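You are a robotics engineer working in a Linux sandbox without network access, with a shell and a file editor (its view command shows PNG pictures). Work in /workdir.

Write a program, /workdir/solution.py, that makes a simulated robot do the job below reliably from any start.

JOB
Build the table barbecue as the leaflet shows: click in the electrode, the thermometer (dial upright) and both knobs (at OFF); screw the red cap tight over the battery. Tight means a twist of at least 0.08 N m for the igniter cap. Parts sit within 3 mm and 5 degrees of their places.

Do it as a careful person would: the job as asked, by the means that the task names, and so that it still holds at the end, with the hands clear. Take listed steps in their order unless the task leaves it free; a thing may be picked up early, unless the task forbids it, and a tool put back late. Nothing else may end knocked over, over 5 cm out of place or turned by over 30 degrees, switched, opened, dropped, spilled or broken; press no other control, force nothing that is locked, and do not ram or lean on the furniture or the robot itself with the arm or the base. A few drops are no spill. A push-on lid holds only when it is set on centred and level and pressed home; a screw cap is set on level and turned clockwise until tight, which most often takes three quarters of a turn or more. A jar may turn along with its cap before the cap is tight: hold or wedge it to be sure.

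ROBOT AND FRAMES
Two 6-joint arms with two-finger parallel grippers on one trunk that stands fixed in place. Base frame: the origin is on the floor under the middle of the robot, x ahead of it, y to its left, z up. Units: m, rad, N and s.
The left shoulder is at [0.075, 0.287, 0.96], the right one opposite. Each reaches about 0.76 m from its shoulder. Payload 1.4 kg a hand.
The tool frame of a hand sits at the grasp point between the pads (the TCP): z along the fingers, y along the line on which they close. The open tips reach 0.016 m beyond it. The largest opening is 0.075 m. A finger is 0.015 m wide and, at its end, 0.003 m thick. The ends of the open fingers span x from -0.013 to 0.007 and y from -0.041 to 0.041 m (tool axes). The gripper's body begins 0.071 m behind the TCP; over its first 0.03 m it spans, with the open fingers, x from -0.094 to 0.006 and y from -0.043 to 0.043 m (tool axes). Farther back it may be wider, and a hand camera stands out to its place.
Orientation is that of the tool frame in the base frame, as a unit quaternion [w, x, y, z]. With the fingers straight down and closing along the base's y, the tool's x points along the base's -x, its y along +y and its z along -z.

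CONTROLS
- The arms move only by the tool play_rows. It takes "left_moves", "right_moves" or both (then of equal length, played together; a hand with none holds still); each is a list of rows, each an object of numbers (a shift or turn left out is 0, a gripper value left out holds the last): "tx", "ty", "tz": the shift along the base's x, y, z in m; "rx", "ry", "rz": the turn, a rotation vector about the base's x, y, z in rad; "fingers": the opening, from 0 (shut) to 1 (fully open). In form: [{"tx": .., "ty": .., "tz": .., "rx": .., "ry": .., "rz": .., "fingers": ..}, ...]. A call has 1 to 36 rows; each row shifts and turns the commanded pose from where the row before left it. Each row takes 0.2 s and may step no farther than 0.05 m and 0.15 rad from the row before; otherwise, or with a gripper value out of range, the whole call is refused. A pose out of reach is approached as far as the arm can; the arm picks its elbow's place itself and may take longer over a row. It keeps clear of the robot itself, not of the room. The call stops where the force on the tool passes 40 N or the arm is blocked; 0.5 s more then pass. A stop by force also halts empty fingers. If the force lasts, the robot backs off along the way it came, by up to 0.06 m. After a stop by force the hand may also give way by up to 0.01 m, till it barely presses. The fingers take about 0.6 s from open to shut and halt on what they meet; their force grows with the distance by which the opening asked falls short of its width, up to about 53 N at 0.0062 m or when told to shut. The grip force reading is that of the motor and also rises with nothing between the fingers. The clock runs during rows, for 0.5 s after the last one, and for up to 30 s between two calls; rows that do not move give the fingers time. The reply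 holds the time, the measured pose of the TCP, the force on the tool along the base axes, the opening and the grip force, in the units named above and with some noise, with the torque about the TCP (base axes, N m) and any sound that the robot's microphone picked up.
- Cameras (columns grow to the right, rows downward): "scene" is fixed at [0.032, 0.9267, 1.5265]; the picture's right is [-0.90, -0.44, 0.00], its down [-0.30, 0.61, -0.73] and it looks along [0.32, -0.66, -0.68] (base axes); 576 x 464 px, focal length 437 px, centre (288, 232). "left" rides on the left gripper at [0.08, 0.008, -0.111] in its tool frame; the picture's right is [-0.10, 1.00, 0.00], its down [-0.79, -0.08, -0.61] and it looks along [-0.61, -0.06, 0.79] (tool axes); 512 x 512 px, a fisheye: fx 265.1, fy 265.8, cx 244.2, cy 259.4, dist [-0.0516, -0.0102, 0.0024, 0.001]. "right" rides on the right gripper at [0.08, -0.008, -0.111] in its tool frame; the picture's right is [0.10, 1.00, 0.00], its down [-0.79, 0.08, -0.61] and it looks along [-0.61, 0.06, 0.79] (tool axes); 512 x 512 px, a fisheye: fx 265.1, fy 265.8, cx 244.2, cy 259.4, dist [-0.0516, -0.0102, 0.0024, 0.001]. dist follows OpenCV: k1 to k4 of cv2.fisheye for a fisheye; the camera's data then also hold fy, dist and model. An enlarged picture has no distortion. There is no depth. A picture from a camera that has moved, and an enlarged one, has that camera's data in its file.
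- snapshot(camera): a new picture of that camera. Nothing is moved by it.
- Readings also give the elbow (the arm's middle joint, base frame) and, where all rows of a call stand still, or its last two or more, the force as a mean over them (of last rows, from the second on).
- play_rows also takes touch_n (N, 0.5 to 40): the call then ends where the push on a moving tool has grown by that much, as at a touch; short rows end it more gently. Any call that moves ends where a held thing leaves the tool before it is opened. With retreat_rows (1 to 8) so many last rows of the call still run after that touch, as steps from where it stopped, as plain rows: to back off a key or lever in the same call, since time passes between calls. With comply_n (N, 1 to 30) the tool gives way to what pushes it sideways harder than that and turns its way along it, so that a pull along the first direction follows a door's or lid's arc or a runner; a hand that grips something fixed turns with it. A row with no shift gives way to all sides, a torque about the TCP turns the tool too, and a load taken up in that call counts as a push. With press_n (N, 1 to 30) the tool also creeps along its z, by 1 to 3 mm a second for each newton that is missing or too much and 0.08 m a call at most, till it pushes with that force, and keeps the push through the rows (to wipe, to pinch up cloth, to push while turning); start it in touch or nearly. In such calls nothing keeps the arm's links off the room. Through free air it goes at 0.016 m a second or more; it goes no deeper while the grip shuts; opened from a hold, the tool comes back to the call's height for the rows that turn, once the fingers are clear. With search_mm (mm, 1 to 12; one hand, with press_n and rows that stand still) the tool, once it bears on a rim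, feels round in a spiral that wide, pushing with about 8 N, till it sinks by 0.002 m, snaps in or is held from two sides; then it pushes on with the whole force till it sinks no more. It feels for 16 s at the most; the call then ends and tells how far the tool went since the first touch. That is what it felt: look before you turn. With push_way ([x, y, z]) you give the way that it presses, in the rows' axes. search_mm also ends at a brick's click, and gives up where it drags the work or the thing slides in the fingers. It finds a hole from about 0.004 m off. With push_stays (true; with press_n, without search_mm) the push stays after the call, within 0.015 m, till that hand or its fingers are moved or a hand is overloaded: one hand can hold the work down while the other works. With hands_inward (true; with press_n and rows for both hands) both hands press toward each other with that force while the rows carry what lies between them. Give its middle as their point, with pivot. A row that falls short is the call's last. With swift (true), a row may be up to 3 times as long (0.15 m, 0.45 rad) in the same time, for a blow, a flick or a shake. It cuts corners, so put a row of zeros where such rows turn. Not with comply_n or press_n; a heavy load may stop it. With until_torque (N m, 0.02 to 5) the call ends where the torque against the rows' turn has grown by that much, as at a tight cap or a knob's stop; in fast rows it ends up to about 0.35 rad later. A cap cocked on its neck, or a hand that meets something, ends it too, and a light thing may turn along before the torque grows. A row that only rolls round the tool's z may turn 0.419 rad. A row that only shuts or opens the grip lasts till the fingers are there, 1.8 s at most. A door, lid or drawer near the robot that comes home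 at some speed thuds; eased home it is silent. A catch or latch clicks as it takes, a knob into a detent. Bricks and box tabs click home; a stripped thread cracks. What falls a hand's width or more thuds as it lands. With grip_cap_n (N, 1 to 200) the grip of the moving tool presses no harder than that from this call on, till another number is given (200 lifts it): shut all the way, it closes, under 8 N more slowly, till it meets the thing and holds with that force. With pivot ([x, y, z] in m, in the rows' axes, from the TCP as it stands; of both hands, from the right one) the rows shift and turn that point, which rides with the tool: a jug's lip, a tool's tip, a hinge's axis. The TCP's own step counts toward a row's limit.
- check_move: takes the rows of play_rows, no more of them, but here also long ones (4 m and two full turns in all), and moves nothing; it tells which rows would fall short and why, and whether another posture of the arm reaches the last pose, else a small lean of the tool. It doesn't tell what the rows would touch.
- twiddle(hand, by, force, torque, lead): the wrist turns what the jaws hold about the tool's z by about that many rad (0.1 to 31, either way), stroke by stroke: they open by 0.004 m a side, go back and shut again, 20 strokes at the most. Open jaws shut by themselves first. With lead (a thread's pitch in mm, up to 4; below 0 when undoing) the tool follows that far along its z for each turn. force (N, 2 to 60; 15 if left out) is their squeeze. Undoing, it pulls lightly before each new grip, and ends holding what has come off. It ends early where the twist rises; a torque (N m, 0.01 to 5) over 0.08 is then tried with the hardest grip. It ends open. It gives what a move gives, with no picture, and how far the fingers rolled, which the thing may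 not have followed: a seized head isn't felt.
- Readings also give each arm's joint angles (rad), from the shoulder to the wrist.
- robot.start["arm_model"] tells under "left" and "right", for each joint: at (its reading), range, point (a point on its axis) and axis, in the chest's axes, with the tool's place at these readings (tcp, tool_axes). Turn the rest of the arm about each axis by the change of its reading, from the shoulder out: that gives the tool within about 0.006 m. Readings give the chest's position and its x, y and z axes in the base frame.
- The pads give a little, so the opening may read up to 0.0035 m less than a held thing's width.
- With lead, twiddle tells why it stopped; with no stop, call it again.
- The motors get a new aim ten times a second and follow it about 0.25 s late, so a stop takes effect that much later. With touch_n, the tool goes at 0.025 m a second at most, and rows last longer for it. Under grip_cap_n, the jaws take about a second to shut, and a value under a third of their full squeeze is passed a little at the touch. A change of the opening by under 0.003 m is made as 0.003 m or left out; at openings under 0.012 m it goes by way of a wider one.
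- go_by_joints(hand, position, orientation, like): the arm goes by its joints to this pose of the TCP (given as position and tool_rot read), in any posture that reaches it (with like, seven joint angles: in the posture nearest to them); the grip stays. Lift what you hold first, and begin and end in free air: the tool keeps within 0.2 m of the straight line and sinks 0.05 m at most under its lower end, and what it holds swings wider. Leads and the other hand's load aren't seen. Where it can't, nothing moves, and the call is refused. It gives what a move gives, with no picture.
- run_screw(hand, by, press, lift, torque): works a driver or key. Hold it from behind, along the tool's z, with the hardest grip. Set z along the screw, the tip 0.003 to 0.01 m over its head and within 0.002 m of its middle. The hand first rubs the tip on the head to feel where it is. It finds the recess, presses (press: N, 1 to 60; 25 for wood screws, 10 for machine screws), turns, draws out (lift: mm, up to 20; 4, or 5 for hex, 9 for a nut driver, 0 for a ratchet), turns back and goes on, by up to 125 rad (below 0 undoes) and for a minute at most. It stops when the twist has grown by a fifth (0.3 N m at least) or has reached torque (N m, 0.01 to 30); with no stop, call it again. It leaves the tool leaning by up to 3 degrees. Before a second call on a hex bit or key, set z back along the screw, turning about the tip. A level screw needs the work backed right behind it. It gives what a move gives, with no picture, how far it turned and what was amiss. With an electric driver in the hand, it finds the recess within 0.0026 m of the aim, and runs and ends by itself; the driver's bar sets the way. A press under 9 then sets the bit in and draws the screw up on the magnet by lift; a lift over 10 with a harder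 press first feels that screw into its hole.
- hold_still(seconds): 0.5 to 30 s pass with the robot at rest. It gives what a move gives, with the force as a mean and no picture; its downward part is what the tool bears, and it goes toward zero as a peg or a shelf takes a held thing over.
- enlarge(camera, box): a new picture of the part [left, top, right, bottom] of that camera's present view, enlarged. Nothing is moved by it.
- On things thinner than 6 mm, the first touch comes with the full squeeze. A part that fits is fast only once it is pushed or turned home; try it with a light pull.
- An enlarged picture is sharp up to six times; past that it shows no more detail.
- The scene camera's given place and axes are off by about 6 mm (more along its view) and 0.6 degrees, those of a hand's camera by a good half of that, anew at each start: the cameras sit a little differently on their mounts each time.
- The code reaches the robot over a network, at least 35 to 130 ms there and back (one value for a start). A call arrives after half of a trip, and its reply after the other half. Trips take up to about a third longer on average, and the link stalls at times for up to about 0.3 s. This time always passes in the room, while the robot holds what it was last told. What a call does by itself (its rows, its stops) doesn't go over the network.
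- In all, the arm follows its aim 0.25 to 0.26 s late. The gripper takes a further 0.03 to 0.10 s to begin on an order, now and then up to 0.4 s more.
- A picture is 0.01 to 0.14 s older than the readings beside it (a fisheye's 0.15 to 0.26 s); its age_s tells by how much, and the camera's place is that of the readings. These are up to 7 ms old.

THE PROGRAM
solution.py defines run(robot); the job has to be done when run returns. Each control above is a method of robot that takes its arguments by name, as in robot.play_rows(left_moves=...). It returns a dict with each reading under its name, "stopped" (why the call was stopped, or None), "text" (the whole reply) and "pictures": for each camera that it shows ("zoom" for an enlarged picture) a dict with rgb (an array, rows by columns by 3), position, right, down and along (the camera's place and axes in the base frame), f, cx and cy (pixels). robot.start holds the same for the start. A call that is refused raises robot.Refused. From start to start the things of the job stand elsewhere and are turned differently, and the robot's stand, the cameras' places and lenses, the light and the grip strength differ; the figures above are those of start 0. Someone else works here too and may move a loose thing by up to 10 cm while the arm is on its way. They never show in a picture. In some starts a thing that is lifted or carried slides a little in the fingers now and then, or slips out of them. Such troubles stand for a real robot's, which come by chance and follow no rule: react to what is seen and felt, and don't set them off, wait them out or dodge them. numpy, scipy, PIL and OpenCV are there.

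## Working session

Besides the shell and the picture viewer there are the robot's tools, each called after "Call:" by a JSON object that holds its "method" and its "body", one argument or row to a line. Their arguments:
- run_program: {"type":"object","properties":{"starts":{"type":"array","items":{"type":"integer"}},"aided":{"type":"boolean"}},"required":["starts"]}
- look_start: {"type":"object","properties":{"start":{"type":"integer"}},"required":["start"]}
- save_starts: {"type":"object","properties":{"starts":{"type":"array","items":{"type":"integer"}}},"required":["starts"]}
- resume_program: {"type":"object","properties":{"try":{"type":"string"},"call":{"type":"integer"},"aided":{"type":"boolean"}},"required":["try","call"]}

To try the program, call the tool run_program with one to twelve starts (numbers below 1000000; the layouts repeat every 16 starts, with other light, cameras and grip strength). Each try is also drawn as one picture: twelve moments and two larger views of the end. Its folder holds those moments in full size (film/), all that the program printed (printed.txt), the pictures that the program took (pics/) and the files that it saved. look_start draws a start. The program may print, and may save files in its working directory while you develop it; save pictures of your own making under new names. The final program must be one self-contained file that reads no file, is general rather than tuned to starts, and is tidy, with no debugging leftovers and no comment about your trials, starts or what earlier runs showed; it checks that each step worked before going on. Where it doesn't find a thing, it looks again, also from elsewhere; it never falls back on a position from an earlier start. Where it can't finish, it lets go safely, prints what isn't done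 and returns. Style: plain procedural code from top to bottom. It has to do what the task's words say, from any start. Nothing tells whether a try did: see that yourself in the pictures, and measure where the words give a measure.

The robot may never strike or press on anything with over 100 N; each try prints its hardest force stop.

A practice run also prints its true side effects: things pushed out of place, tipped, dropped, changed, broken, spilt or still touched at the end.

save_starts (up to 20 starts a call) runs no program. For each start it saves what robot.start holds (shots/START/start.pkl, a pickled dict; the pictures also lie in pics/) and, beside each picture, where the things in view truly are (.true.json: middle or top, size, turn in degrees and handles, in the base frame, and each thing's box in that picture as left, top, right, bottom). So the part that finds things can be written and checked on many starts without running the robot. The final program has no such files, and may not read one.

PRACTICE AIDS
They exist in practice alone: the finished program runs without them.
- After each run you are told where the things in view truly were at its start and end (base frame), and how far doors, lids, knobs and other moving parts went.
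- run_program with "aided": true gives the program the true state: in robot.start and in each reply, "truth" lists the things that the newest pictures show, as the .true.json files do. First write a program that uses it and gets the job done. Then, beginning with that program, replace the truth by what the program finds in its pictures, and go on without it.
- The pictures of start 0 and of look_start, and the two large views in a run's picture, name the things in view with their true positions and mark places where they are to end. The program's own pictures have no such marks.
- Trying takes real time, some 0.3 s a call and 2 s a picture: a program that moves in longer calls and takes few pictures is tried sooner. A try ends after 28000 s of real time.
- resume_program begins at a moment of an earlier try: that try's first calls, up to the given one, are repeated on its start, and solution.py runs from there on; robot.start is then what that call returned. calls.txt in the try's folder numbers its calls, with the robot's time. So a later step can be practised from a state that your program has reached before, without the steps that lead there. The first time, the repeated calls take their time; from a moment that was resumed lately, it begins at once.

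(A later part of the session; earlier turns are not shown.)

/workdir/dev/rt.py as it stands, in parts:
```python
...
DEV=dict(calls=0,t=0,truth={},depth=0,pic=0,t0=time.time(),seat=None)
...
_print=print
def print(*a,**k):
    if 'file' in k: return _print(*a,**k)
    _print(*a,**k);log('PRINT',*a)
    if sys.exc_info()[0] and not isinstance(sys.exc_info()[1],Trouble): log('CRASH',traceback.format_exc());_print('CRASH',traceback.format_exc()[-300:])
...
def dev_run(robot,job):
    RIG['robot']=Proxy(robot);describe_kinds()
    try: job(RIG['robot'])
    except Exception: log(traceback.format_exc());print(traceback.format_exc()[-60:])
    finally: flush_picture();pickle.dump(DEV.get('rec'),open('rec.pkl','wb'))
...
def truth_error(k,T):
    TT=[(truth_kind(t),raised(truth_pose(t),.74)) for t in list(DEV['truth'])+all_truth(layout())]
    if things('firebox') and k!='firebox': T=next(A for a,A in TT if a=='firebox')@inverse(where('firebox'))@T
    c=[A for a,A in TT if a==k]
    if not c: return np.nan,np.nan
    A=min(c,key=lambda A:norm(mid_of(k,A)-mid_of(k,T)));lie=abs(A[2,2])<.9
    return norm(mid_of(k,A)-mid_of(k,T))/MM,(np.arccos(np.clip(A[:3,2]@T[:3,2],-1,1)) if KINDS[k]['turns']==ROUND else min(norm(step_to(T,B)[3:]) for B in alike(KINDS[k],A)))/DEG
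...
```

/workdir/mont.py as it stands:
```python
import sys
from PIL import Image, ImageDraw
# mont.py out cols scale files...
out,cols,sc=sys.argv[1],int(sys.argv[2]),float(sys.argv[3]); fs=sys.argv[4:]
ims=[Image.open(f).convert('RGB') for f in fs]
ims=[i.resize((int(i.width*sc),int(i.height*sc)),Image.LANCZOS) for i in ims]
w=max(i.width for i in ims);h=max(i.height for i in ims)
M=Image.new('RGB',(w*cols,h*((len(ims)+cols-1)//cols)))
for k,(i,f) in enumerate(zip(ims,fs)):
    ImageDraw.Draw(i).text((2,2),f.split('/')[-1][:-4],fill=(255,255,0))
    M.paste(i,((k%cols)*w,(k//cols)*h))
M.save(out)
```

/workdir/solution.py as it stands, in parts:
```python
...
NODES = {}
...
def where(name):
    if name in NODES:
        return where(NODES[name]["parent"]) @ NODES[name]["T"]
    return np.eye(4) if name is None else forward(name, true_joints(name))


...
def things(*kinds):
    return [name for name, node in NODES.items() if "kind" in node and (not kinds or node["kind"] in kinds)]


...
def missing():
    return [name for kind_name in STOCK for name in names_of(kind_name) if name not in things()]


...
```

```bash
cd /workdir; cat src/i_find.py
```

```text
# ---------------------------------------------------------------- finding things by their colours

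# how each paint differs from the table in lightness, two tints and busyness: the mean, then the spread
LOOKS = {"table": (0, 0, 0, -4.2, 0.22, 0.025, 0.035, 0.8), "green": (-0.4, -0.38, 0, -3.7, 0.35, 0.12, 0.08, 1),
         "grey": (-0.35, -0.03, 0.1, -3.5, 0.35, 0.03, 0.04, 0.9), "steel": (0.05, 0.04, -0.05, -2.6, 0.38, 0.08, 0.16, 0.8),
         "brass": (-0.6, 0.45, -1.4, -2.6, 0.3, 0.15, 0.45, 0.8), "black": (-0.7, -0.03, 0.08, -2.3, 0.3, 0.08, 0.07, 0.8),
         "iron": (-0.55, 0, 0.03, -2.2, 0.3, 0.03, 0.035, 0.55), "shade": (-0.7, 0, 0.03, -2.2, 0.35, 0.03, 0.04, 0.6),
         "white": (0.25, 0.04, -0.04, -2.3, 0.2, 0.035, 0.06, 0.6),
         "red": (-0.4, 1.4, -0.75, -3, 0.35, 0.45, 0.3, 0.9), "blue": (-0.6, -0.3, 0.65, -2.2, 0.35, 0.22, 0.4, 0.6),
         "brown": (-0.55, 0.2, -0.38, -3.1, 0.25, 0.08, 0.13, 0.9), "wood": (-0.3, 0.34, -0.42, -3.4, 0.25, 0.08, 0.1, 0.8),
         "beech": (-0.25, 0.42, -0.8, -3.6, 0.35, 0.1, 0.18, 0.9), "hand": (-0.8, 0.03, 0, -4, 0.3, 0.04, 0.07, 0.7),
         "lime": (-0.3, -0.7, -0.25, -2.1, 0.35, 0.3, 0.2, 0.6), "paper": (0.2, 0.02, -0.05, -3, 0.3, 0.06, 0.08, 1),
         "glare": (0.15, 0.1, -0.08, -3, 0.2, 0.04, 0.1, 0.9)}
STOCK = {"firebox": 1, "hood": 1, "grate": 2, "tent": 3, "rack": 1, "burner": 2, "cup": 1, "knob": 2, "cap": 1,
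         "thermometer": 1, "battery": 1, "electrode": 1}
MERITS = {"stand": 0.42, "firebox": 0.7, "hood": 0.75, "rack": 0.6, "cup": 0.55, "knob": 0.8, "thermometer": 0.75}
VIEWS = [("left", -0.26, 0, 0), ("left", -0.24, -0.03, -0.9), ("left", -0.38, -0.12, -0.4), ("left", -0.38, 0.28, 0),
         ("left", -0.19, 0.3, 0), ("right", -0.26, -0.05, 0.3), ("right", -0.38, -0.22, 0), ("right", -0.19, -0.27, 0),
         ("right", -0.38, -0.4, 0), ("right", -0.14, -0.4, 0)]
# the tone in which the marks of a round thing stand out, and dots (mm) where it is higher (1) or lower (-1) than about them
MARKS = {"knob": (0, [(x, y, 23.7, 1 if abs(x) < 2 else -1) for x in (-3, -1, 1, 3) for y in range(4, 13)]),
         "thermometer": (1, [(*rot_z(-2.4) @ (r, 0, 36), 1) for r in range(4, 14)]
                         + [(*rot_z(a) @ (15, 0, 36), -1) for a in np.linspace(0.82, 1.46, 10)])}
LOST = {}
LOSSES = []
FALLEN = set()
CELL = 0.003
TABLE_MESH = solid([block(-218, -10, 278, 490, -20, 0, "table")])
IN_RACK = 0.006
OVERHEAD = ((0.01, 0.01, 1), (0.7, 0, 1), (-0.7, 0, 1), (0, 0.7, 1), (0, -0.7, 1))
ON_TABLE = doubt(4, 1, 0.2, 3)
ASKEW = doubt(3, 3, 4, 4)
WANDERS = {"firebox": doubt(1.5, 0, 0, 0.7), "stand": doubt(1.5, 0, 0, 0.7), "thermometer": doubt(4, 2, 3, 3)}


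def note_table_tone(lens, points):
    """Judges the tones of the bare table from these points of it, some of which may lie under things not yet found."""
    camera = lens["hand"] + " camera"
    pixels = project(lens, carry(inverse(where(camera)), points))
    pixels = pixels[sample(in_the_open(lens).astype(np.uint8), pixels[None])[0] * in_picture(lens, pixels) > 0]
    if len(pixels) > 150:
        found = sample(picture_tones(lens), pixels[None, ::1 + len(pixels) // 500])[0]
        odds = likelihoods(found[None] - found[:, None], ("table", "grey", "green"))
        plain = found[norm(found[:, 1:] - found[np.log(odds.sum(0) + 10).sum(1).argmax(), 1:]) < 0.04]
        NODES[camera]["tone"] = np.r_[np.percentile(plain[:, 0], 65), np.median(plain[:, 1:], 0)]


def likelihoods(marks, paints):
    looks = np.array([LOOKS[name] for name in paints], np.float32).reshape(-1, 2, 4)[..., :marks.shape[-1]]
    return np.array([(1 + np.square((marks - mean) / spread).sum(-1) / 6) ** -5 / spread.prod() for mean, spread in looks])


def paint_odds(lens):
    """For each paint, how much each pixel speaks for it (up to 1) or against it (down to -1); browned steel may glare."""
    if "odds" not in lens:
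        marks = picture_tones(lens) - NODES[lens["hand"] + " camera"]["tone"].astype(np.float32)
        if "box" not in lens:
            slope = np.hypot(*np.gradient(marks[..., 0]))
            marks = np.dstack([marks, np.log(cv2.GaussianBlur(slope, (0, 0), 1.5) + 0.004)])
        likely = likelihoods(marks, [*PAINTS, "glare"])
        odds = np.clip(np.log(likely / (likely[:-1].mean(0) + 0.3 * likely[0])) / 2 + 0.3, -1, 1)
        odds[PAINT_NUMBER["steel"]] *= 0.4
        odds[PAINT_NUMBER["brown"]] = np.maximum(odds[PAINT_NUMBER["brown"]], np.minimum(odds[-1], 0.4))
        lens["odds"] = odds[:-1]
    return lens["odds"]


def in_the_open(lens, *apart):
    """Marks the pixels that no known thing covers."""
    height, width = lens["rgb"].shape[:2]
    covered = np.zeros((height, width), np.uint8)
    for mesh, T in in_the_way(*apart):
        corners = carry(inverse(where(lens["hand"] + " camera")) @ T, mesh["points"])[mesh["faces"]]
        rims = np.concatenate([np.linspace(corners[:, k], corners[:, (k + 1) % 4], 5, False, axis=1) for k in range(4)], 1)
        for rim in project(lens, rims[(corners[..., 2] > 0.005).all(1)]):
            cv2.fillPoly(covered, [np.clip(rim, -3000, 3000).astype(np.int32)], 1)
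    pixels = np.stack(np.meshgrid(np.arange(width), np.arange(height)), -1)
    return in_picture(lens, pixels) & (cv2.dilate(covered, np.ones((7, 7), np.uint8)) == 0)


def unexplained(lens):
    """The distance of what is known to be in each pixel, the odds of each paint beyond those of the paint that is
    known to be there, and where the known things have no edge. Nothing is sought in front of the floor."""
    C, (height, width) = where(lens["hand"] + " camera"), lens["rgb"].shape[:2]
    directions = rays(lens, np.stack(np.meshgrid(np.arange(1, width, 2), np.arange(1, height, 2)), -1))
    bodies = [(mesh, inverse(C) @ T) for mesh, T in in_the_way() + [(TABLE_MESH, where("stand"))]]
    hits = [first_hits(rows.reshape(-1, 3), bodies)[:3] for rows in np.array_split(directions, 16)]
    depth, paint, normal = (np.concatenate(parts).reshape(*directions.shape[:2], -1) for parts in zip(*hits))
    marks = np.dstack([normal, paint, np.log(depth) * 10]).astype(np.float32)
    edges = (cv2.dilate(marks, np.ones((5, 5))) - cv2.erode(marks, np.ones((5, 5)))).max(2) > 0.8
    depth, paint, plain = (v.repeat(2, 0).repeat(2, 1) for v in (depth[..., 0], paint[..., 0], ~edges))
    odds = paint_odds(lens)
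    odds = np.maximum(odds - np.take_along_axis(odds, paint[None], 0).clip(0), -1)
    return depth.astype(np.float32), np.where(depth < 2, odds, odds.clip(max=0)), plain & (depth < 2)


def size_of(kind_name):
    return norm(np.ptp(KINDS[kind_name]["mesh"]["points"], axis=0))


def is_round(kind_name):
    return KINDS[kind_name]["turns"] == ROUND or kind_name == "knob"


@functools.cache
def poses_on_table(kind_name, fallen):
    """The thermometer may also stand on its stem, on the table or in the rack; what has fallen may lie any way up."""
    facts = KINDS[kind_name]
    if not fallen:
        return list(facts["rests"]) + [np.eye(4), shift(0, 0, IN_RACK)] * (kind_name == "thermometer")
    rolls = range(0 if is_round(kind_name) or facts["turns"] == 2 else -150, 181, 30)
    turns = [rot_x(pitch * DEG) @ rot_y(roll * DEG) for roll in rolls for pitch in (0, -25, 25, -50, 50)
             if not (is_round(kind_name) and pitch or kind_name in ("grate", "hood") and abs(roll) > 60)]
    spans = [facts["mesh"]["points"] @ R.T for R in turns]
    return [pose(R, -span.min(0) - np.ptp(span, axis=0) * (0.5, 0.5, 0)) for R, span in zip(turns, spans)]


@functools.cache
def surface_dots(kind_name, fallen, rest, eyes):
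    """Dots with their paints on what shows of a thing from these places; dots with their directions on its edges."""
    mesh, T = KINDS[kind_name]["mesh"], poses_on_table(kind_name, fallen)[rest]
    points = carry(T, mesh["points"])
    pick, dots, paints = np.random.default_rng(0), [], []
    for eye in np.array(eyes):
        directions = unit(pick.uniform(points.min(0), points.max(0), (600 // len(eyes), 3)) - eye)
        depth, paint, _, body = first_hits(directions, [(mesh, shift(*-eye) @ T)])
        dots.append((eye + directions * depth[:, None])[body == 0])
        paints.append(paint[body == 0])
    dots, paints = np.vstack(dots), np.concatenate(paints)
    count = int(np.clip(np.ptp(points, axis=0).max() * 1000, 40, 70 if fallen else 120))
    some = pick.permutation(len(dots))[:count]
    above = pose(rot_x(np.pi), eyes[0])
    edges = edge_points(dict(f=2000, cx=9000, cy=9000, rgb=np.empty((18000, 18000, 0))), mesh, inverse(above) @ T, [], 2)
    few = slice(0, None, 1 + len(edges["P"]) // count)
    return dots[some], paints[some], carry(above, edges["P"][few]), -np.arctan2(*edges["across"][few].T[::-1])


def likely_poses(kind_name, lens, area, yaws, news=None):
    """For the three places among these level points that look most like a kind of thing, how much they do so and its
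    likeliest poses there. What has fallen is sought among the known things, by the news in the picture."""
    facts, C, fallen = KINDS[kind_name], where(lens["hand"] + " camera"), news is not None
    size = size_of(kind_name)
    cell = max(CELL, size / (40 if fallen else 70))
    rim = 2 + int(norm(carry(np.array(poses_on_table(kind_name, fallen)), facts["mesh"]["points"])[..., :2]).max() / cell)
    xs, ys = (np.arange(area[:, k].min() - rim * cell, area[:, k].max() + (rim + 1) * cell, cell) for k in (0, 1))
    plane = np.stack(np.meshgrid(xs, ys, area[:1, 2], indexing="ij"), -1)[:, :, 0]
    if fallen:
        depth, odds, plain = news
    else:
        bare = in_the_open(lens, {"firebox": "stand", "hood": "stand", "thermometer": "rack"}.get(kind_name))
        if kind_name == "stand":
            bare &= cv2.blur(paint_odds(lens)[PAINT_NUMBER["green"]], (21, 21)) < 0.3
        depth, odds, plain = bare * np.float32(9), paint_odds(lens), np.ones_like(bare)
    slopes = slope_field(lens, 0.5 * cell * lens["f"] / norm(C[:3, 3] - area.mean(0)), plain[..., None])

    @functools.cache
    def level_view(level):
        """Where a level of the space over the table is in the picture, whether it shows, and how its edges run."""
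        X = carry(inverse(C), plane + 2 * cell * level * UP)
        pixels = project(lens, X)
        shows = in_picture(lens, pixels) & (sample(depth, pixels) > (norm(X) - 0.02 if fallen else 4.5))
        shows &= within_table(plane) > -0.02 if things("stand") else True
        x, y = map(unit, np.gradient(pixels, axis=(0, 1)))
        M = sample(slopes, pixels)[..., [[0, 1], [1, 2]]]
        xx, xy, yy = (np.einsum("...i,...ij,...j", a, M, b) for a, b in ((x, x), (x, y), (y, y)))
        return pixels, shows.astype(np.float32), (shows * (xx - yy + 2j * xy) / (xx + yy + 0.0004)).astype(np.complex64)

    @functools.cache
    def layer(level, paint):
        return sample(odds[paint], level_view(level)[0]) * level_view(level)[1]

    def mean_over(dots, yaw, values):
        cells = np.rint(dots @ rot_z(yaw).T / (cell, cell, 2 * cell)).astype(int) + (rim, rim, 0)
        return sum(values(n, k, np.s_[i:i + len(xs) - 2 * rim, j:j + len(ys) - 2 * rim])
                   for n, (i, j, k) in enumerate(cells.tolist())) / len(dots)

    eyes = (tuple(C[:3, 3] - area.mean(0)),) if kind_name == "stand" else OVERHEAD
    poses, maps = [], []
    for rest, T in enumerate(poses_on_table(kind_name, fallen)):
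        dots, paints, edges, across = surface_dots(kind_name, fallen, rest, eyes)
        repeats = (ROUND if is_round(kind_name) else facts["turns"]) if abs(T[2, 2]) > 0.99 else 1
        for yaw in yaws[:len(yaws) // repeats]:
            twice = np.exp(-2j * (across + yaw)).astype(np.complex64)
            colour = mean_over(dots, yaw, lambda n, k, part: layer(k, paints[n])[part])
            lines = mean_over(edges, yaw, lambda n, k, part: level_view(k)[2][part] * twice[n]).real
            shown = mean_over(dots[::4], yaw, lambda n, k, part: level_view(k)[1][part])
            poses.append(spin(yaw) @ T)
            maps.append((colour + lines) / (1 + np.maximum(shown, 0.5) * 3) * 2)
    maps, poses, plane, found = np.array(maps), np.array(poses), plane[rim:-rim, rim:-rim], []
    maps[:, cKDTree(area).query(plane)[0] > 0.015] = -1
    for _ in range(3):
        top = maps.max()
        near = norm(plane - plane[np.unravel_index(maps.argmax(), maps.shape)[1:]]) < max(0.025, size / 3)
        local, group = maps[:, near], []
        while len(group) < 5 and local.max() > max(0.4 * top, 0.15):
            k, place = np.unravel_index(local.argmax(), local.shape)
            group.append(shift(*plane[near][place]) @ poses[k])
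            local[(poses[:, :3, :3] * poses[k, :3, :3]).sum((1, 2)) > 1 + 2 * np.cos(0.6)] = -1
        found += [(top, group)] * bool(group)
        maps[:, near] = -1
    return found


def colour_match(name, lens, T):
    """How well a thing at this pose suits the picture's colours, how bare the table is about it, and what share shows."""
    C, others = outlook(name, lens)
    back, mesh = inverse(C), kind_of(name)["mesh"]
    outline = project(lens, carry(back @ T, mesh["points"]))
    margin = 0.009 * lens["f"] / norm((back @ T)[:3, 3])
    pixels = np.stack(np.meshgrid(*np.linspace(outline.min(0) - margin, outline.max(0) + margin, 60).T), -1).reshape(-1, 2)
    directions = rays(lens, pixels)
    depth, paint, _, body = first_hits(directions, [(mesh, back @ T)])
    shows = in_picture(lens, pixels)
    shows &= first_hits(directions, [(m, back @ S) for m, S in others])[0] > depth - 2 * MM
    own = shows & (body == 0)
    if own.sum() < 20:
        return -1.0, -1.0, 0.0
    away = cKDTree(pixels[body == 0]).query(pixels)[0]
    ring = shows & (away > 0.4 * margin) & (away < margin)
    column, row = pixels[shows].astype(int).T
    odds = np.zeros(len(pixels))
    odds[shows] = paint_odds(lens)[paint[shows], row, column]
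    return (np.average(odds[own], weights=np.bincount(paint[own])[paint[own]] ** -0.6), odds[ring].sum() / (ring.sum() + 10),
            own.sum() / (body == 0).sum())


def shape_bonus(name, lens, result):
    """The thermometer mirrors what is about it, so its tones tell little. In an enlarged picture it counts instead that
    the edges run along its case and that its stem is there."""
    if name != "thermometer" or "box" not in lens or result["count"] < 10:
        return 0.0
    points = result["points"]
    x, y, z = carry(inverse(result["T"]) @ outlook(name, lens)[0], points["P"]).T
    stem, case = z < 0.0235, np.hypot(x, y) > 0.0175
    slopes = sample(slope_field(lens, 0.35 * MM * lens["f"] / norm(points["P"][0])), points["pixel"][None])[0]
    total = slopes[:, 0] + slopes[:, 2]
    across = np.einsum("ni,nij,nj->n", points["across"], slopes[:, [[0, 1], [1, 2]]], points["across"])
    along_case = ((2 * across - total) / (total + 2e-5))[case].sum() / (case.sum() + 1)
    return min(2 * (along_case - 0.65), 0.25) + 2 * min((points["match"][stem].sum() + 2) / (stem.sum() + 3) - 0.48, 0)


def turn_to_marks(name, lens, T):
    """The turn about its axis that brings a round thing to where its marks are seen; None if they do not show."""
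    tone, dots = MARKS[NODES[name]["kind"]]
    dots, signs = np.array(dots)[:, :3] * MM, np.array(dots)[:, 3]
    T = inverse(where(lens["hand"] + " camera")) @ T
    eye = carry(inverse(T), np.zeros(3)) - dots.mean(0)
    turns = np.array([spin(a) for a in np.arange(360) * DEG])
    blurred = cv2.GaussianBlur(picture_tones(lens)[..., tone], (0, 0), 0.4 * MM * lens["f"] / norm(eye))
    match = sample(blurred, project(lens, carry(T @ turns, dots))) @ signs / len(signs)
    REPORT_MARKS(name, lens, unit(eye)[2], match)
    return turns[match.argmax()] if unit(eye)[2] > 0.2 and match.max() - np.median(match) > 0.08 else None


def weigh_pose(name, kind_name, lens, guess, T):
    """Enters a thing on the table at a guessed pose, on trial, and fits it to the picture from T; the merit tells how
    much it looks like it."""
    camera = lens["hand"] + " camera"
    leaning = 3.0 if kind_name == "thermometer" else 0.05
    set_node(name, "table", inverse(where("table")) @ guess, doubt(40, 0.3 + leaning / 4, leaning, 30), kind=kind_name,
             wander=WANDERS.get(kind_name, ON_TABLE), seat=None)
    slant = np.diag([0, 0, 1, 1, 1, 0]) @ lever(T[:3, 3] - where("table")[:3, 3]) @ spread_against("table", camera)
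    spread = np.c_[slant, doubt(2 + 12 * size_of(kind_name), 0.5 + leaning / 4, leaning, 4), mesh_error(name, camera)]
    spread = root_of(spread @ spread.T)
    result = sight(name, lens, T, spread, 12 if norm(slant[3]) > DEG else 3, 0.62)
    turn = turn_to_marks(name, lens, result["T"]) if kind_name in MARKS and "box" in lens else None
    if turn is not None:
        T = result["T"] @ turn
        NODES[name]["T"] = NODES[name]["T"] @ turn
        result = sight(name, lens, T, 0.5 * spread + np.outer(np.r_[0, 0, 0, T[:3, 2]], np.r_[0, 0, 0, T[:3, 2]]) * 2 * DEG, 1)
    colour, bare, shown = colour_match(name, lens, result["T"])
    return dict(result, colour=colour, bare=bare, shown=shown, guess=guess, entered=NODES[name]["T"],
                merit=(result["score"] + 0.4 * colour + 0.3 * min(bare, 0) + shape_bonus(name, lens, result))
                * (shown > np.interp(size_of(kind_name), (0.15, 0.25), (0.8, 0.55))))


def forget(name):
    NODES[name].pop("kind", None)
    NODES[name]["parent"] = "table"


def times_lost(name):
    return sum(thing == name for thing, _ in LOSSES)


def lose(name, fallen=False):
    """Gives up what was known of a thing, but for the place about which to look for it. What is lost again and again
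    may lie any way up."""
    LOST[name] = middle_of(name) * (1, 1, 0) + (table_height() + 0.02) * UP
    LOSSES.append((name, LOST[name]))
    if fallen or times_lost(name) > 1 and name != "rack":
        FALLEN.add(name)
    forget(name)


def forget_overlaps(name):
    """A cup or a thermometer that seems to reach into a thing that has just been found was a glint on it."""
    for faint in {"cup", "thermometer"} & set(things()) - {name} if name != "rack" else ():
        dots = carry(where(faint), kind_of(faint)["shell"]["dots"])
        if NODES[faint]["parent"] == "table" and clearance(dots, [(kind_of(name)["shell"], where(name))]) < -4 * MM:
            forget(faint)


def find_one(name, kind_name, lens, places):
    """Enters a thing at the first of these places where it bears a closer look."""
    camera = lens["hand"] + " camera"
    for guesses in places:
        results = sorted((weigh_pose(name, kind_name, lens, T, T) for T in guesses), key=lambda result: -result["merit"])
        best = results[0]
        REPORT(name, lens, best)
        if best["merit"] > 0.48 and kind_name not in ("stand", "firebox", "hood"):
            view = picture(lens["hand"], carry(best["T"], kind_of(name)["mesh"]["points"]))
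            best = max((weigh_pose(name, kind_name, view, result["guess"], result["T"]) for result in results
                        if result["merit"] > best["merit"] - 0.3), key=lambda result: result["merit"])
            REPORT(name, view, best)
        if best["merit"] > MERITS.get(kind_name, 0.65) and best["score"] > np.interp(best["colour"], (0.3, 0.5), (0.48, 0.4)):
            NODES[name]["T"] = best["entered"]
            take_fit(name, camera, best, mesh_error(name, camera))
            forget_overlaps(name)
            return True
        forget(name)
    return False


def find_in(lens, kind_name, area, yaws=np.arange(0, 360, 10) * DEG):
    """Enters the things of one kind that are missing and show in this picture."""
    for name in names_of(kind_name):
        if name not in things():
            places = [group for _, group in likely_poses(kind_name, lens, area, yaws)]
            if kind_name == "thermometer" and things("rack") and share_in_view("rack", lens) > 0.3:
                places.insert(0, [where("rack") @ shift(0, y, IN_RACK) for y in (-0.03, 0.03)])
            if not find_one(name, kind_name, lens, places):
                return


def names_of(kind_name):
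    count = STOCK.get(kind_name, 1)
    return [kind_name] if count == 1 else [f"{kind_name} {k + 1}" for k in range(count)]


def missing():
    return [name for kind_name in STOCK for name in names_of(kind_name) if name not in things()]


def table_points():
    grid = np.stack(np.meshgrid(*np.linspace(TABLETOP[0, :2], TABLETOP[-1, :2], 80).T, [0]), -1).reshape(-1, 3)
    return carry(where("stand"), grid)


def find_stand():
    """The leaflet's stand marks the table's place, and with it the wall's and the cupboard's."""
    ahead = np.stack(np.meshgrid(np.linspace(0.25, 1, 75), np.linspace(-0.3, 0.7, 50), [table_height()]), -1).reshape(-1, 3)
    for hand in HANDS[::-1]:
        travel(hand, PARKED[hand], False)
        lens = dict(RIG["robot"].snapshot(camera="scene")["pictures"]["scene"], hand="scene")
        set_node("scene camera", None, camera_pose(lens), doubt(7, 7, 0.6, 0.6))
        note_table_tone(lens, ahead[ahead[:, 0] < 0.6])
        if "tone" in NODES["scene camera"]:
            find_in(lens, "stand", ahead[ahead[:, 0] > 0.45], np.arange(-15, 16, 5) * DEG)
        if things("stand"):
            return loosen("stand", doubt(12, 0, 0, 0.5))
    raise Trouble("the table is not to be seen")


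def table_in_view(hand):
    points = table_points()
    return points[unit(points - where(hand + " camera")[:3, 3]) @ where(hand)[:3, :3] @ GAZE > 0.72]


def find_firebox_anew(lens):
    """What is known of the firebox is given up only if it is clearly seen elsewhere."""
    node, cov = dict(NODES["firebox"]), BELIEF["cov"].copy()
    forget("firebox")
    find_in(lens, "firebox", table_in_view(lens["hand"]))
    if not things("firebox"):
        NODES["firebox"], BELIEF["cov"] = node, cov


def check_places(lens, *apart):
    """A loose thing that should be in plain view but is not in its place is lost."""
    hand = lens["hand"]
    for name in things(*STOCK) * calibrated(hand):
        offset = carry(inverse(where(hand + " camera")), middle_of(name))
        if NODES[name]["parent"] != "table" or name in apart or times_lost(name) > 2:
            continue
        if norm(offset) > 0.36 or unit(offset)[2] < 0.68:
            continue
        if share_in_view(name, lens) > 0.6 and observe(name, lens, tries=3) is False and not look_closely(name, hand):
            lose(name)


def look_about(hand):
    """Takes a wide picture and checks what is known against it."""
    lens = picture(hand)
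    if take_bearings(lens) is False and calibrated(hand):
        find_firebox_anew(lens)
    check_places(lens, "firebox")
    if calibrated(hand):
        observe("stand", lens, least=0.55)
    return lens


def scan(hand):
    """Looks about and searches the middle of the picture for what is missing."""
    lens, camera = look_about(hand), hand + " camera"
    if not load_of(hand):
        find_own_fingers(hand, lens)
    note_table_tone(lens, table_points())
    for kind_name in STOCK:
        points = table_in_view(hand)
        if len(points) and "tone" in NODES[camera] and (kind_name == "firebox" or calibrated(hand)):
            find_in(lens, kind_name, points)


def scan_from(hand, point, turn):
    try:
        travel(hand, view_of(hand, point, turn))
    except Trouble:
        return
    scan(hand)


def survey(rounds, wanted):
    """Looks over the table from a set of places, turned anew in each round, till the things wanted are found."""
    for extra in rounds:
        for hand, x, y, turn in VIEWS:
            if extra and not set(missing()) & set(wanted):
                return
            scan_from(hand, carry(where("stand"), np.array([x - extra / 20, y, 0.03])), turn + extra)
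```

```bash
cd /workdir; cat > dev/h_survey.py <<'E'
exec(open('/workdir/dev/rt.py').read())
def _assemble():
    bad=['%s %.0f/%.0f'%((n,)+e) for n in things() if n!='stand' and NODES[n]['parent']=='table' for e in [truth_error(NODES[n]['kind'],where(n))] if not(e[0]<6 and e[1]<12)]
    _print('BAD',bad,'MISSING',missing())
def clear_hands(): pass
def open_seats(): return []
def run(robot):
    DEV['quiet']=True;dev_run(robot,whole)
E
cp dev/h_survey.py solution.py
```

```text
(no output)
```

Call:
{"method": "run_program", "body": {
  "starts": [112,100],
  "aided": true
}}

```text
start 112: the program ran to its end; ended at 130 s after 62 calls; force stops 0; side effects: none; picture: runs/058_start112/film.png
truly, at the start (base frame, m): barbecue firebox middle [0.481, 0.205, 0.799], turned -94.0 degrees; foil grease cup middle [0.301, 0.087, 0.751], turned 5.0 degrees; burner tube middle [0.53, -0.197, 0.751], turned -92.0 degrees; burner tube middle [0.567, -0.254, 0.751], turned 107.0 degrees; flame tent middle [0.5, 0.009, 0.751], turned -85.0 degrees; flame tent middle [0.536, -0.068, 0.751], turned -87.0 degrees; flame tent middle [0.54, -0.139, 0.751], turned -90.0 degrees; half grate middle [0.364, 0.603, 0.747], turned -91.0 degrees; half grate middle [0.364, 0.452, 0.747], turned -90.0 degrees; igniter battery middle [0.724, -0.151, 0.765], turned -59.0 degrees; barbecue hood middle [0.611, 0.551, 0.793], turned -173.0 degrees; spark electrode middle [0.283, -0.043, 0.746], turned 0.0 degrees; burner knob middle [0.296, -0.149, 0.752], turned 119.0 degrees; burner knob middle [0.34, -0.254, 0.752], turned -6.0 degrees; igniter cap middle [0.275, -0.263, 0.752], turned 27.0 degrees; hood thermometer middle [0.361, -0.165, 0.76], turned -97.0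 degrees
truly, at the end (base frame, m): barbecue firebox middle [0.481, 0.205, 0.799], turned -94.0 degrees; foil grease cup middle [0.301, 0.087, 0.751], turned 5.0 degrees; burner tube middle [0.53, -0.197, 0.751], turned -92.0 degrees; burner tube middle [0.567, -0.254, 0.751], turned 107.0 degrees; flame tent middle [0.5, 0.009, 0.751], turned -85.0 degrees; flame tent middle [0.536, -0.068, 0.751], turned -87.0 degrees; flame tent middle [0.54, -0.139, 0.751], turned -90.0 degrees; half grate middle [0.364, 0.603, 0.747], turned -91.0 degrees; half grate middle [0.364, 0.452, 0.747], turned -90.0 degrees; igniter battery middle [0.724, -0.151, 0.765], turned -59.0 degrees; barbecue hood middle [0.611, 0.551, 0.793], turned -173.0 degrees; spark electrode middle [0.283, -0.043, 0.746], turned 0.0 degrees; burner knob middle [0.296, -0.149, 0.752], turned 119.0 degrees; burner knob middle [0.34, -0.254, 0.752], turned -6.0 degrees; igniter cap middle [0.275, -0.263, 0.752], turned 27.0 degrees; parts block middle [0.408, -0.202, 0.754], turned -98.0 degrees
BAD ['thermometer 6/91', 'rack nan/nan'] MISSING []
The barbecue is built.

start 100: the program ran to its end; ended at 111 s after 55 calls; force stops 0; side effects: none; picture: runs/058_start100/film.png
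truly, at the start (base frame, m): barbecue firebox middle [0.51, 0.221, 0.799], turned 3.0 degrees; foil grease cup middle [0.358, 0.039, 0.751], turned -85.0 degrees; burner tube middle [0.574, -0.21, 0.751], turned -92.0 degrees; burner tube middle [0.64, -0.262, 0.751], turned 94.0 degrees; flame tent middle [0.564, 0.039, 0.751], turned -100.0 degrees; flame tent middle [0.613, -0.061, 0.751], turned -99.0 degrees; flame tent middle [0.603, -0.144, 0.751], turned -86.0 degrees; half grate middle [0.401, 0.6, 0.747], turned -91.0 degrees; half grate middle [0.394, 0.43, 0.747], turned -92.0 degrees; igniter battery middle [0.376, -0.08, 0.765], turned -99.0 degrees; barbecue hood middle [0.595, 0.513, 0.793], turned -90.0 degrees; spark electrode middle [0.388, -0.037, 0.746], turned -65.0 degrees; burner knob middle [0.32, -0.076, 0.752], turned -126.0 degrees; burner knob middle [0.362, -0.171, 0.752], turned -132.0 degrees; igniter cap middle [0.381, -0.251, 0.752], turned 160.0 degrees; hood thermometer middle [0.46, -0.148, 0.764], turned -92.0 degrees
truly, at the end (base frame, m): barbecue firebox middle [0.51, 0.221, 0.799], turned 3.0 degrees; foil grease cup middle [0.358, 0.039, 0.751], turned -85.0 degrees; burner tube middle [0.574, -0.21, 0.751], turned -92.0 degrees; burner tube middle [0.64, -0.262, 0.751], turned 94.0 degrees; flame tent middle [0.564, 0.039, 0.751], turned -100.0 degrees; flame tent middle [0.613, -0.061, 0.751], turned -99.0 degrees; flame tent middle [0.603, -0.144, 0.751], turned -86.0 degrees; half grate middle [0.401, 0.6, 0.747], turned -91.0 degrees; half grate middle [0.394, 0.43, 0.747], turned -92.0 degrees; igniter battery middle [0.376, -0.08, 0.765], turned -99.0 degrees; barbecue hood middle [0.595, 0.513, 0.793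], turned -90.0 degrees; spark electrode middle [0.388, -0.037, 0.746], turned -65.0 degrees; burner knob middle [0.32, -0.076, 0.752], turned -126.0 degrees; burner knob middle [0.362, -0.171, 0.752], turned -132.0 degrees; igniter cap middle [0.381, -0.251, 0.752], turned 160.0 degrees; hood thermometer middle [0.46, -0.148, 0.764], turned -92.0 degrees
BAD ['rack 4/90'] MISSING []
The barbecue is built.
```

```bash
cd /workdir; python - <<'E'
import json,glob,numpy as np
for f in sorted(glob.glob('runs/057_start112/pics/*.json')):
    d=json.load(open(f))
    if 'position' not in d: continue
    p=np.array(d['position']);R=np.array([d['right'],d['down'],d['along']]).T
    import PIL.Image
    w,h=PIL.Image.open(f[:-4]+'png').size
    v=R@np.array([(w/2-d['cx'])/d['f'],(h/2-d['cy'])/d['f'],1])
    x=p+v*(0.75-p[2])/v[2]
    print(f[-14:-5].strip('/s'),np.round(x[:2]*1000).astype(int),w if 'zoom' in f else '',int(d['f']),end=' | ')
E
```

```text
000_left [473  63]  265 | 000_right [ 519 -182]  265 | 000_scene [402 179]  428 | 020_scene [402 179]  428 | 022_left [721 135]  265 | 023_zoom [ 527 -169] 512 754 | 025_zoom [518 -89] 512 810 | 026_zoom [742 517] 512 616 | 028_zoom [762 549] 512 571 | 029_zoom [728 475] 512 698 | 030_zoom [756 517] 512 631 | 033_left [592 -37]  265 | 034_zoom [ 572 -289] 512 1347 | 036_zoom [ 530 -238] 512 1364 | 037_zoom [ 263 -202] 512 850 | 038_zoom [ 576 -208] 512 1405 | 040_zoom [ 765 -202] 512 1316 | 042_left [464 -73]  265 | 043_zoom [490  26] 512 816 | 045_zoom [ 535 -206] 512 1366 | 046_zoom [268  92] 512 519 | 047_zoom [ 448 -323] 512 1237 | 050_left [498 571]  265 | 051_zoom [321 594] 512 610 | 052_zoom [341 424] 512 499 | 055_left [840 618]  265 | 062_right [585 546]  265 | 063_zoom [250 467] 512 973 | 065_zoom [205 367] 512 772 |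 066_zoom [204 274] 512 651 | 068_right [446 119]  265 | 069_zoom [ 463 -310] 512 295 | 070_zoom [204 103] 512 859 | 072_zoom [199 206] 512 854 | 073_zoom [192 118] 512 819 | 075_right [719  60]  265 | 076_zoom [ 731 -189] 512 1049 | 079_right [ 471 -141]  265 | 080_zoom [ 322 -289] 512 841 | 081_zoom [ 247 -313] 512 508 | 082_zoom [ 333 -178] 512 1124 | 083_zoom [ 217 -286] 512 625 | 086_right [ 807 -101]  265 | 092_left [639 237]  265 | 095_left [598  47]  265 | 096_zoom [219  83] 512 319 | 097_zoom [217  83] 512 328 | 099_left [472 -33]  265 | 100_zoom [ 351 -192] 512 1182 | 104_left [736 151]  265 | 107_left [637 105]  265 | 111_left [644 270]  265 | 115_left [566  30]  265 | 119_left [569 343]  265 | 124_left [452   8]  265 | 129_left [476 387]  265 | 134_left [355  59]  265 | 
```

```bash
cd /workdir; P=runs/057_start112/pics; python mont.py v/a.png 6 0.42 $P/0{34,36,37,38,40,43,45,46,47,63,65,66,69,70,72,73,76,80,81,82,83,96,97}_zoom.png $P/100_zoom.png; grep -n "cand electrode\|cand cup\|cand therm\|cand rack" runs/058_start112/log.txt
```

```text
32:  20    29 cand cup 18 W m 0.00 s 0.74 c 0.19 b 0.01 v 0.44 err 16 1
33:  20    29 cand cup 18 W m 0.00 s 0.47 c 0.28 b -0.35 v 0.54 err 262 86
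34:  20    29 cand cup 18 W m 0.00 s 0.39 c 0.23 b -0.45 v 0.60 err 290 85
38:  20    29 cand thermometer 18 W m 0.41 s 0.61 c -0.00 b -0.67 v 0.84 err 703 136
39:  20    29 cand thermometer 18 W m 0.31 s 0.44 c -0.02 b -0.40 v 0.81 err 601 37
40:  20    29 cand thermometer 18 W m 0.52 s 0.72 c -0.14 b -0.48 v 0.85 err 691 143
42:  21    29 cand thermometer 21 Z m -0.57 s 0.35 c -0.19 b -0.33 v 0.89 err 697 144
46:  21    29 cand electrode 18 W m 0.00 s 0.58 c -0.40 b -0.19 v 0.54 err 133 101
47:  21    29 cand electrode 18 W m 0.59 s 0.58 c 0.38 b -0.49 v 0.86 err 170 177
48:  22    29 cand electrode 22 Z m 0.37 s 0.28 c 0.23 b 0.11 v 1.00 err 169 49
49:  22    29 cand electrode 18 W m 0.71 s 0.57 c 0.40 b -0.09 v 0.92 err 100 136
50:  23    29 cand electrode 23 Z m 0.49 s 0.36 c 0.41 b -0.13 v 1.00 err 99 172
66:  28    52 cand cup 25 W m 0.00 s 0.86 c 0.27 b 0.14 v 0.32 err 13 2
67:  28    52 cand cup 25 W m 0.40 s 0.48 c 0.19 b -0.52 v 0.97 err 50 58
68:  28    52 cand cup 25 W m 0.00 s 0.86 c -0.31 b 0.44 v 0.08 err 447 31
71:  28    52 cand thermometer 25 W m 0.00 s 0.41 c 0.30 b 0.11 v 0.77 err 250 79
72:  28    52 cand thermometer 25 W m 0.60 s 0.50 c 0.27 b 0.17 v 0.90 err 285 82
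75:  29    52 cand thermometer 29 Z m -0.37 s 0.40 c 0.22 b 0.25 v 0.92 err 286 80
76:  29    52 cand thermometer 25 W m 0.14 s 0.40 c -0.20 b -0.62 v 0.82 err 183 136
81:  30    52 cand electrode 25 W m 0.82 s 0.63 c 0.48 b 0.75 v 1.00 err 9 178
82:  31    52 cand electrode 31 Z m 0.84 s 0.78 c 0.14 b 0.71 v 1.00 err 6 0
90:  33    66 cand rack 33 W m 0.93 s 0.70 c 0.56 b 0.10 v 0.88 err nan nan
91:  34    66 cand rack 34 Z m 0.81 s 0.56 c 0.63 b 0.39 v 0.87 err nan nan
94:  35    66 cand cup 33 W m 0.85 s 0.78 c 0.19 b 0.44 v 1.00 err 8 0
95:  36    66 cand cup 36 Z m 0.75 s 0.68 c 0.21 b -0.02 v 1.00 err 5 0
100:  37    66 cand thermometer 33 W m -0.00 s 0.30 c -0.60 b -0.91 v 0.45 err 77 89
101:  37    66 cand thermometer 33 W m 0.34 s 0.53 c -0.13 b -0.46 v 1.00 err 309 96
102:  37    66 cand thermometer 33 W m 0.47 s 0.53 c 0.16 b -0.42 v 0.96 err 146 65
103:  37    66 cand thermometer 33 W m 0.25 s 0.42 c -0.24 b -0.25 v 1.00 err 201 156
121:  41    78 cand thermometer 39 W m 0.43 s 0.38 c 0.12 b 0.48 v 0.88 err 508 37
122:  41    78 cand thermometer 39 W m 0.44 s 0.38 c 0.15 b 0.32 v 1.00 err 539 39
123:  41    78 cand thermometer 39 W m 0.37 s 0.36 c 0.03 b 0.49 v 0.93 err 525 40
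135:  43    88 cand thermometer 43 W m 0.39 s 0.37 c 0.05 b 0.55 v 0.92 err 545 39
136:  43    88 cand thermometer 43 W m 0.42 s 0.35 c 0.16 b 0.42 v 0.80 err 535 44
137:  43    88 cand thermometer 43 W m 0.22 s 0.31 c 0.40 b -0.83 v 0.89 err 953 97
150:  48   106 cand thermometer 48 W m 0.00 s 0.57 c 0.17 b 0.03 v 0.77 err 196 170
151:  48   106 cand thermometer 48 W m 0.42 s 0.47 c 0.23 b -0.49 v 0.82 err 830 104
152:  48   106 cand thermometer 48 W m 0.38 s 0.62 c 0.07 b -0.91 v 0.82 err 828 104
167:  51   113 cand thermometer 50 W m -0.00 s 0.25 c -0.74 b 0.42 v 0.62 err 89 89
168:  51   113 cand thermometer 50 W m 0.53 s 0.46 c 0.20 b -0.03 v 1.00 err 405 90
173:  52   113 cand thermometer 52 Z m -1.39 s 0.25 c 0.15 b -0.32 v 1.00 err 429 91
174:  52   113 cand thermometer 50 W m 0.60 s 0.56 c 0.12 b 0.49 v 1.00 err 2 88
179:  53   113 cand thermometer 53 Z m 0.80 s 0.61 c 0.08 b 0.43 v 1.00 err 1 90
```

View /workdir/v/a.png

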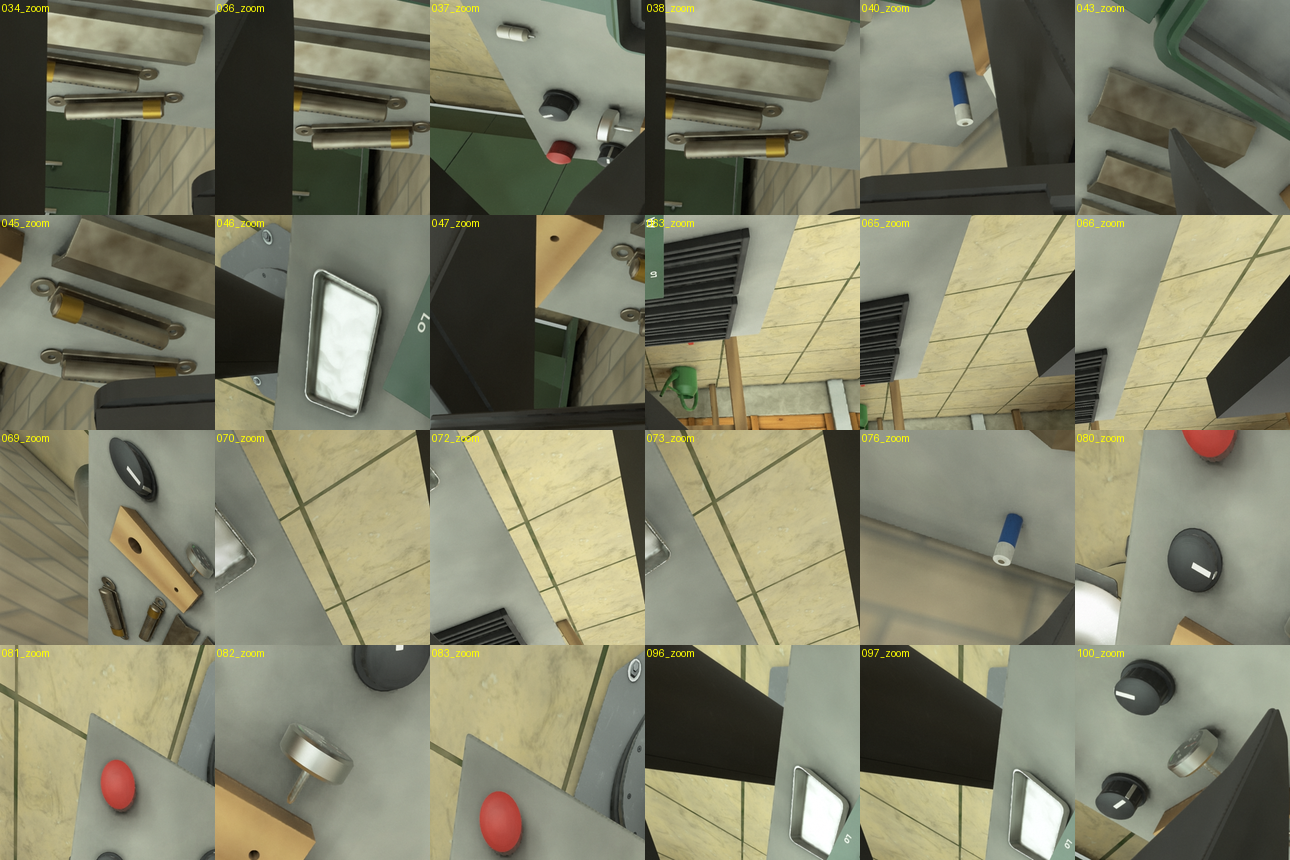

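```bash
cd /workdir; P=runs/057_start112/pics; python mont.py v/a.png 4 0.6 $P/022_left.png $P/0{23,25,26,28,29,30}_zoom.png $P/095_left.png; ls $P | grep -v json | head -20 | tr '\n' ' '; sed -n 1,40p runs/057_start112/calls.txt | tr '\n' ';'
```

```text
000_left.png 000_right.png 000_scene.png 020_scene.png 022_left.png 023_zoom.png 025_zoom.png 026_zoom.png 028_zoom.png 029_zoom.png 030_zoom.png 033_left.png 034_zoom.png 036_zoom.png 037_zoom.png 038_zoom.png 040_zoom.png 042_left.png 043_zoom.png 045_zoom.png 1 2.2 s play_rows;2 4.1 s play_rows;3 5.8 s play_rows;4 7.6 s play_rows;5 9.3 s play_rows;6 11.1 s play_rows;7 12.8 s play_rows;8 14.5 s play_rows;9 16.2 s play_rows;10 18.0 s play_rows;11 19.8 s play_rows;12 21.5 s play_rows;13 23.1 s play_rows;14 24.1 s play_rows;15 25.9 s play_rows;16 26.0 s snapshot;17 29.3 s play_rows;18 29.4 s snapshot;19 37.0 s enlarge;20 38.0 s enlarge;21 44.2 s enlarge;22 45.0 s enlarge;23 46.2 s enlarge;24 46.9 s enlarge;25 50.4 s play_rows;26 50.5 s snapshot;27 55.9 s enlarge;28 57.4 s enlarge;29 59.7 s enlarge;30 61.6 s enlarge;31 62.6 s enlarge;32 65.2 s play_rows;33 65.3 s snapshot;34 66.7 s enlarge;35 68.8 s enlarge;36 69.4 s enlarge;37 70.5 s enlarge;38 75.2 s play_rows;39 75.3 s snapshot;40 77.7 s enlarge;
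```

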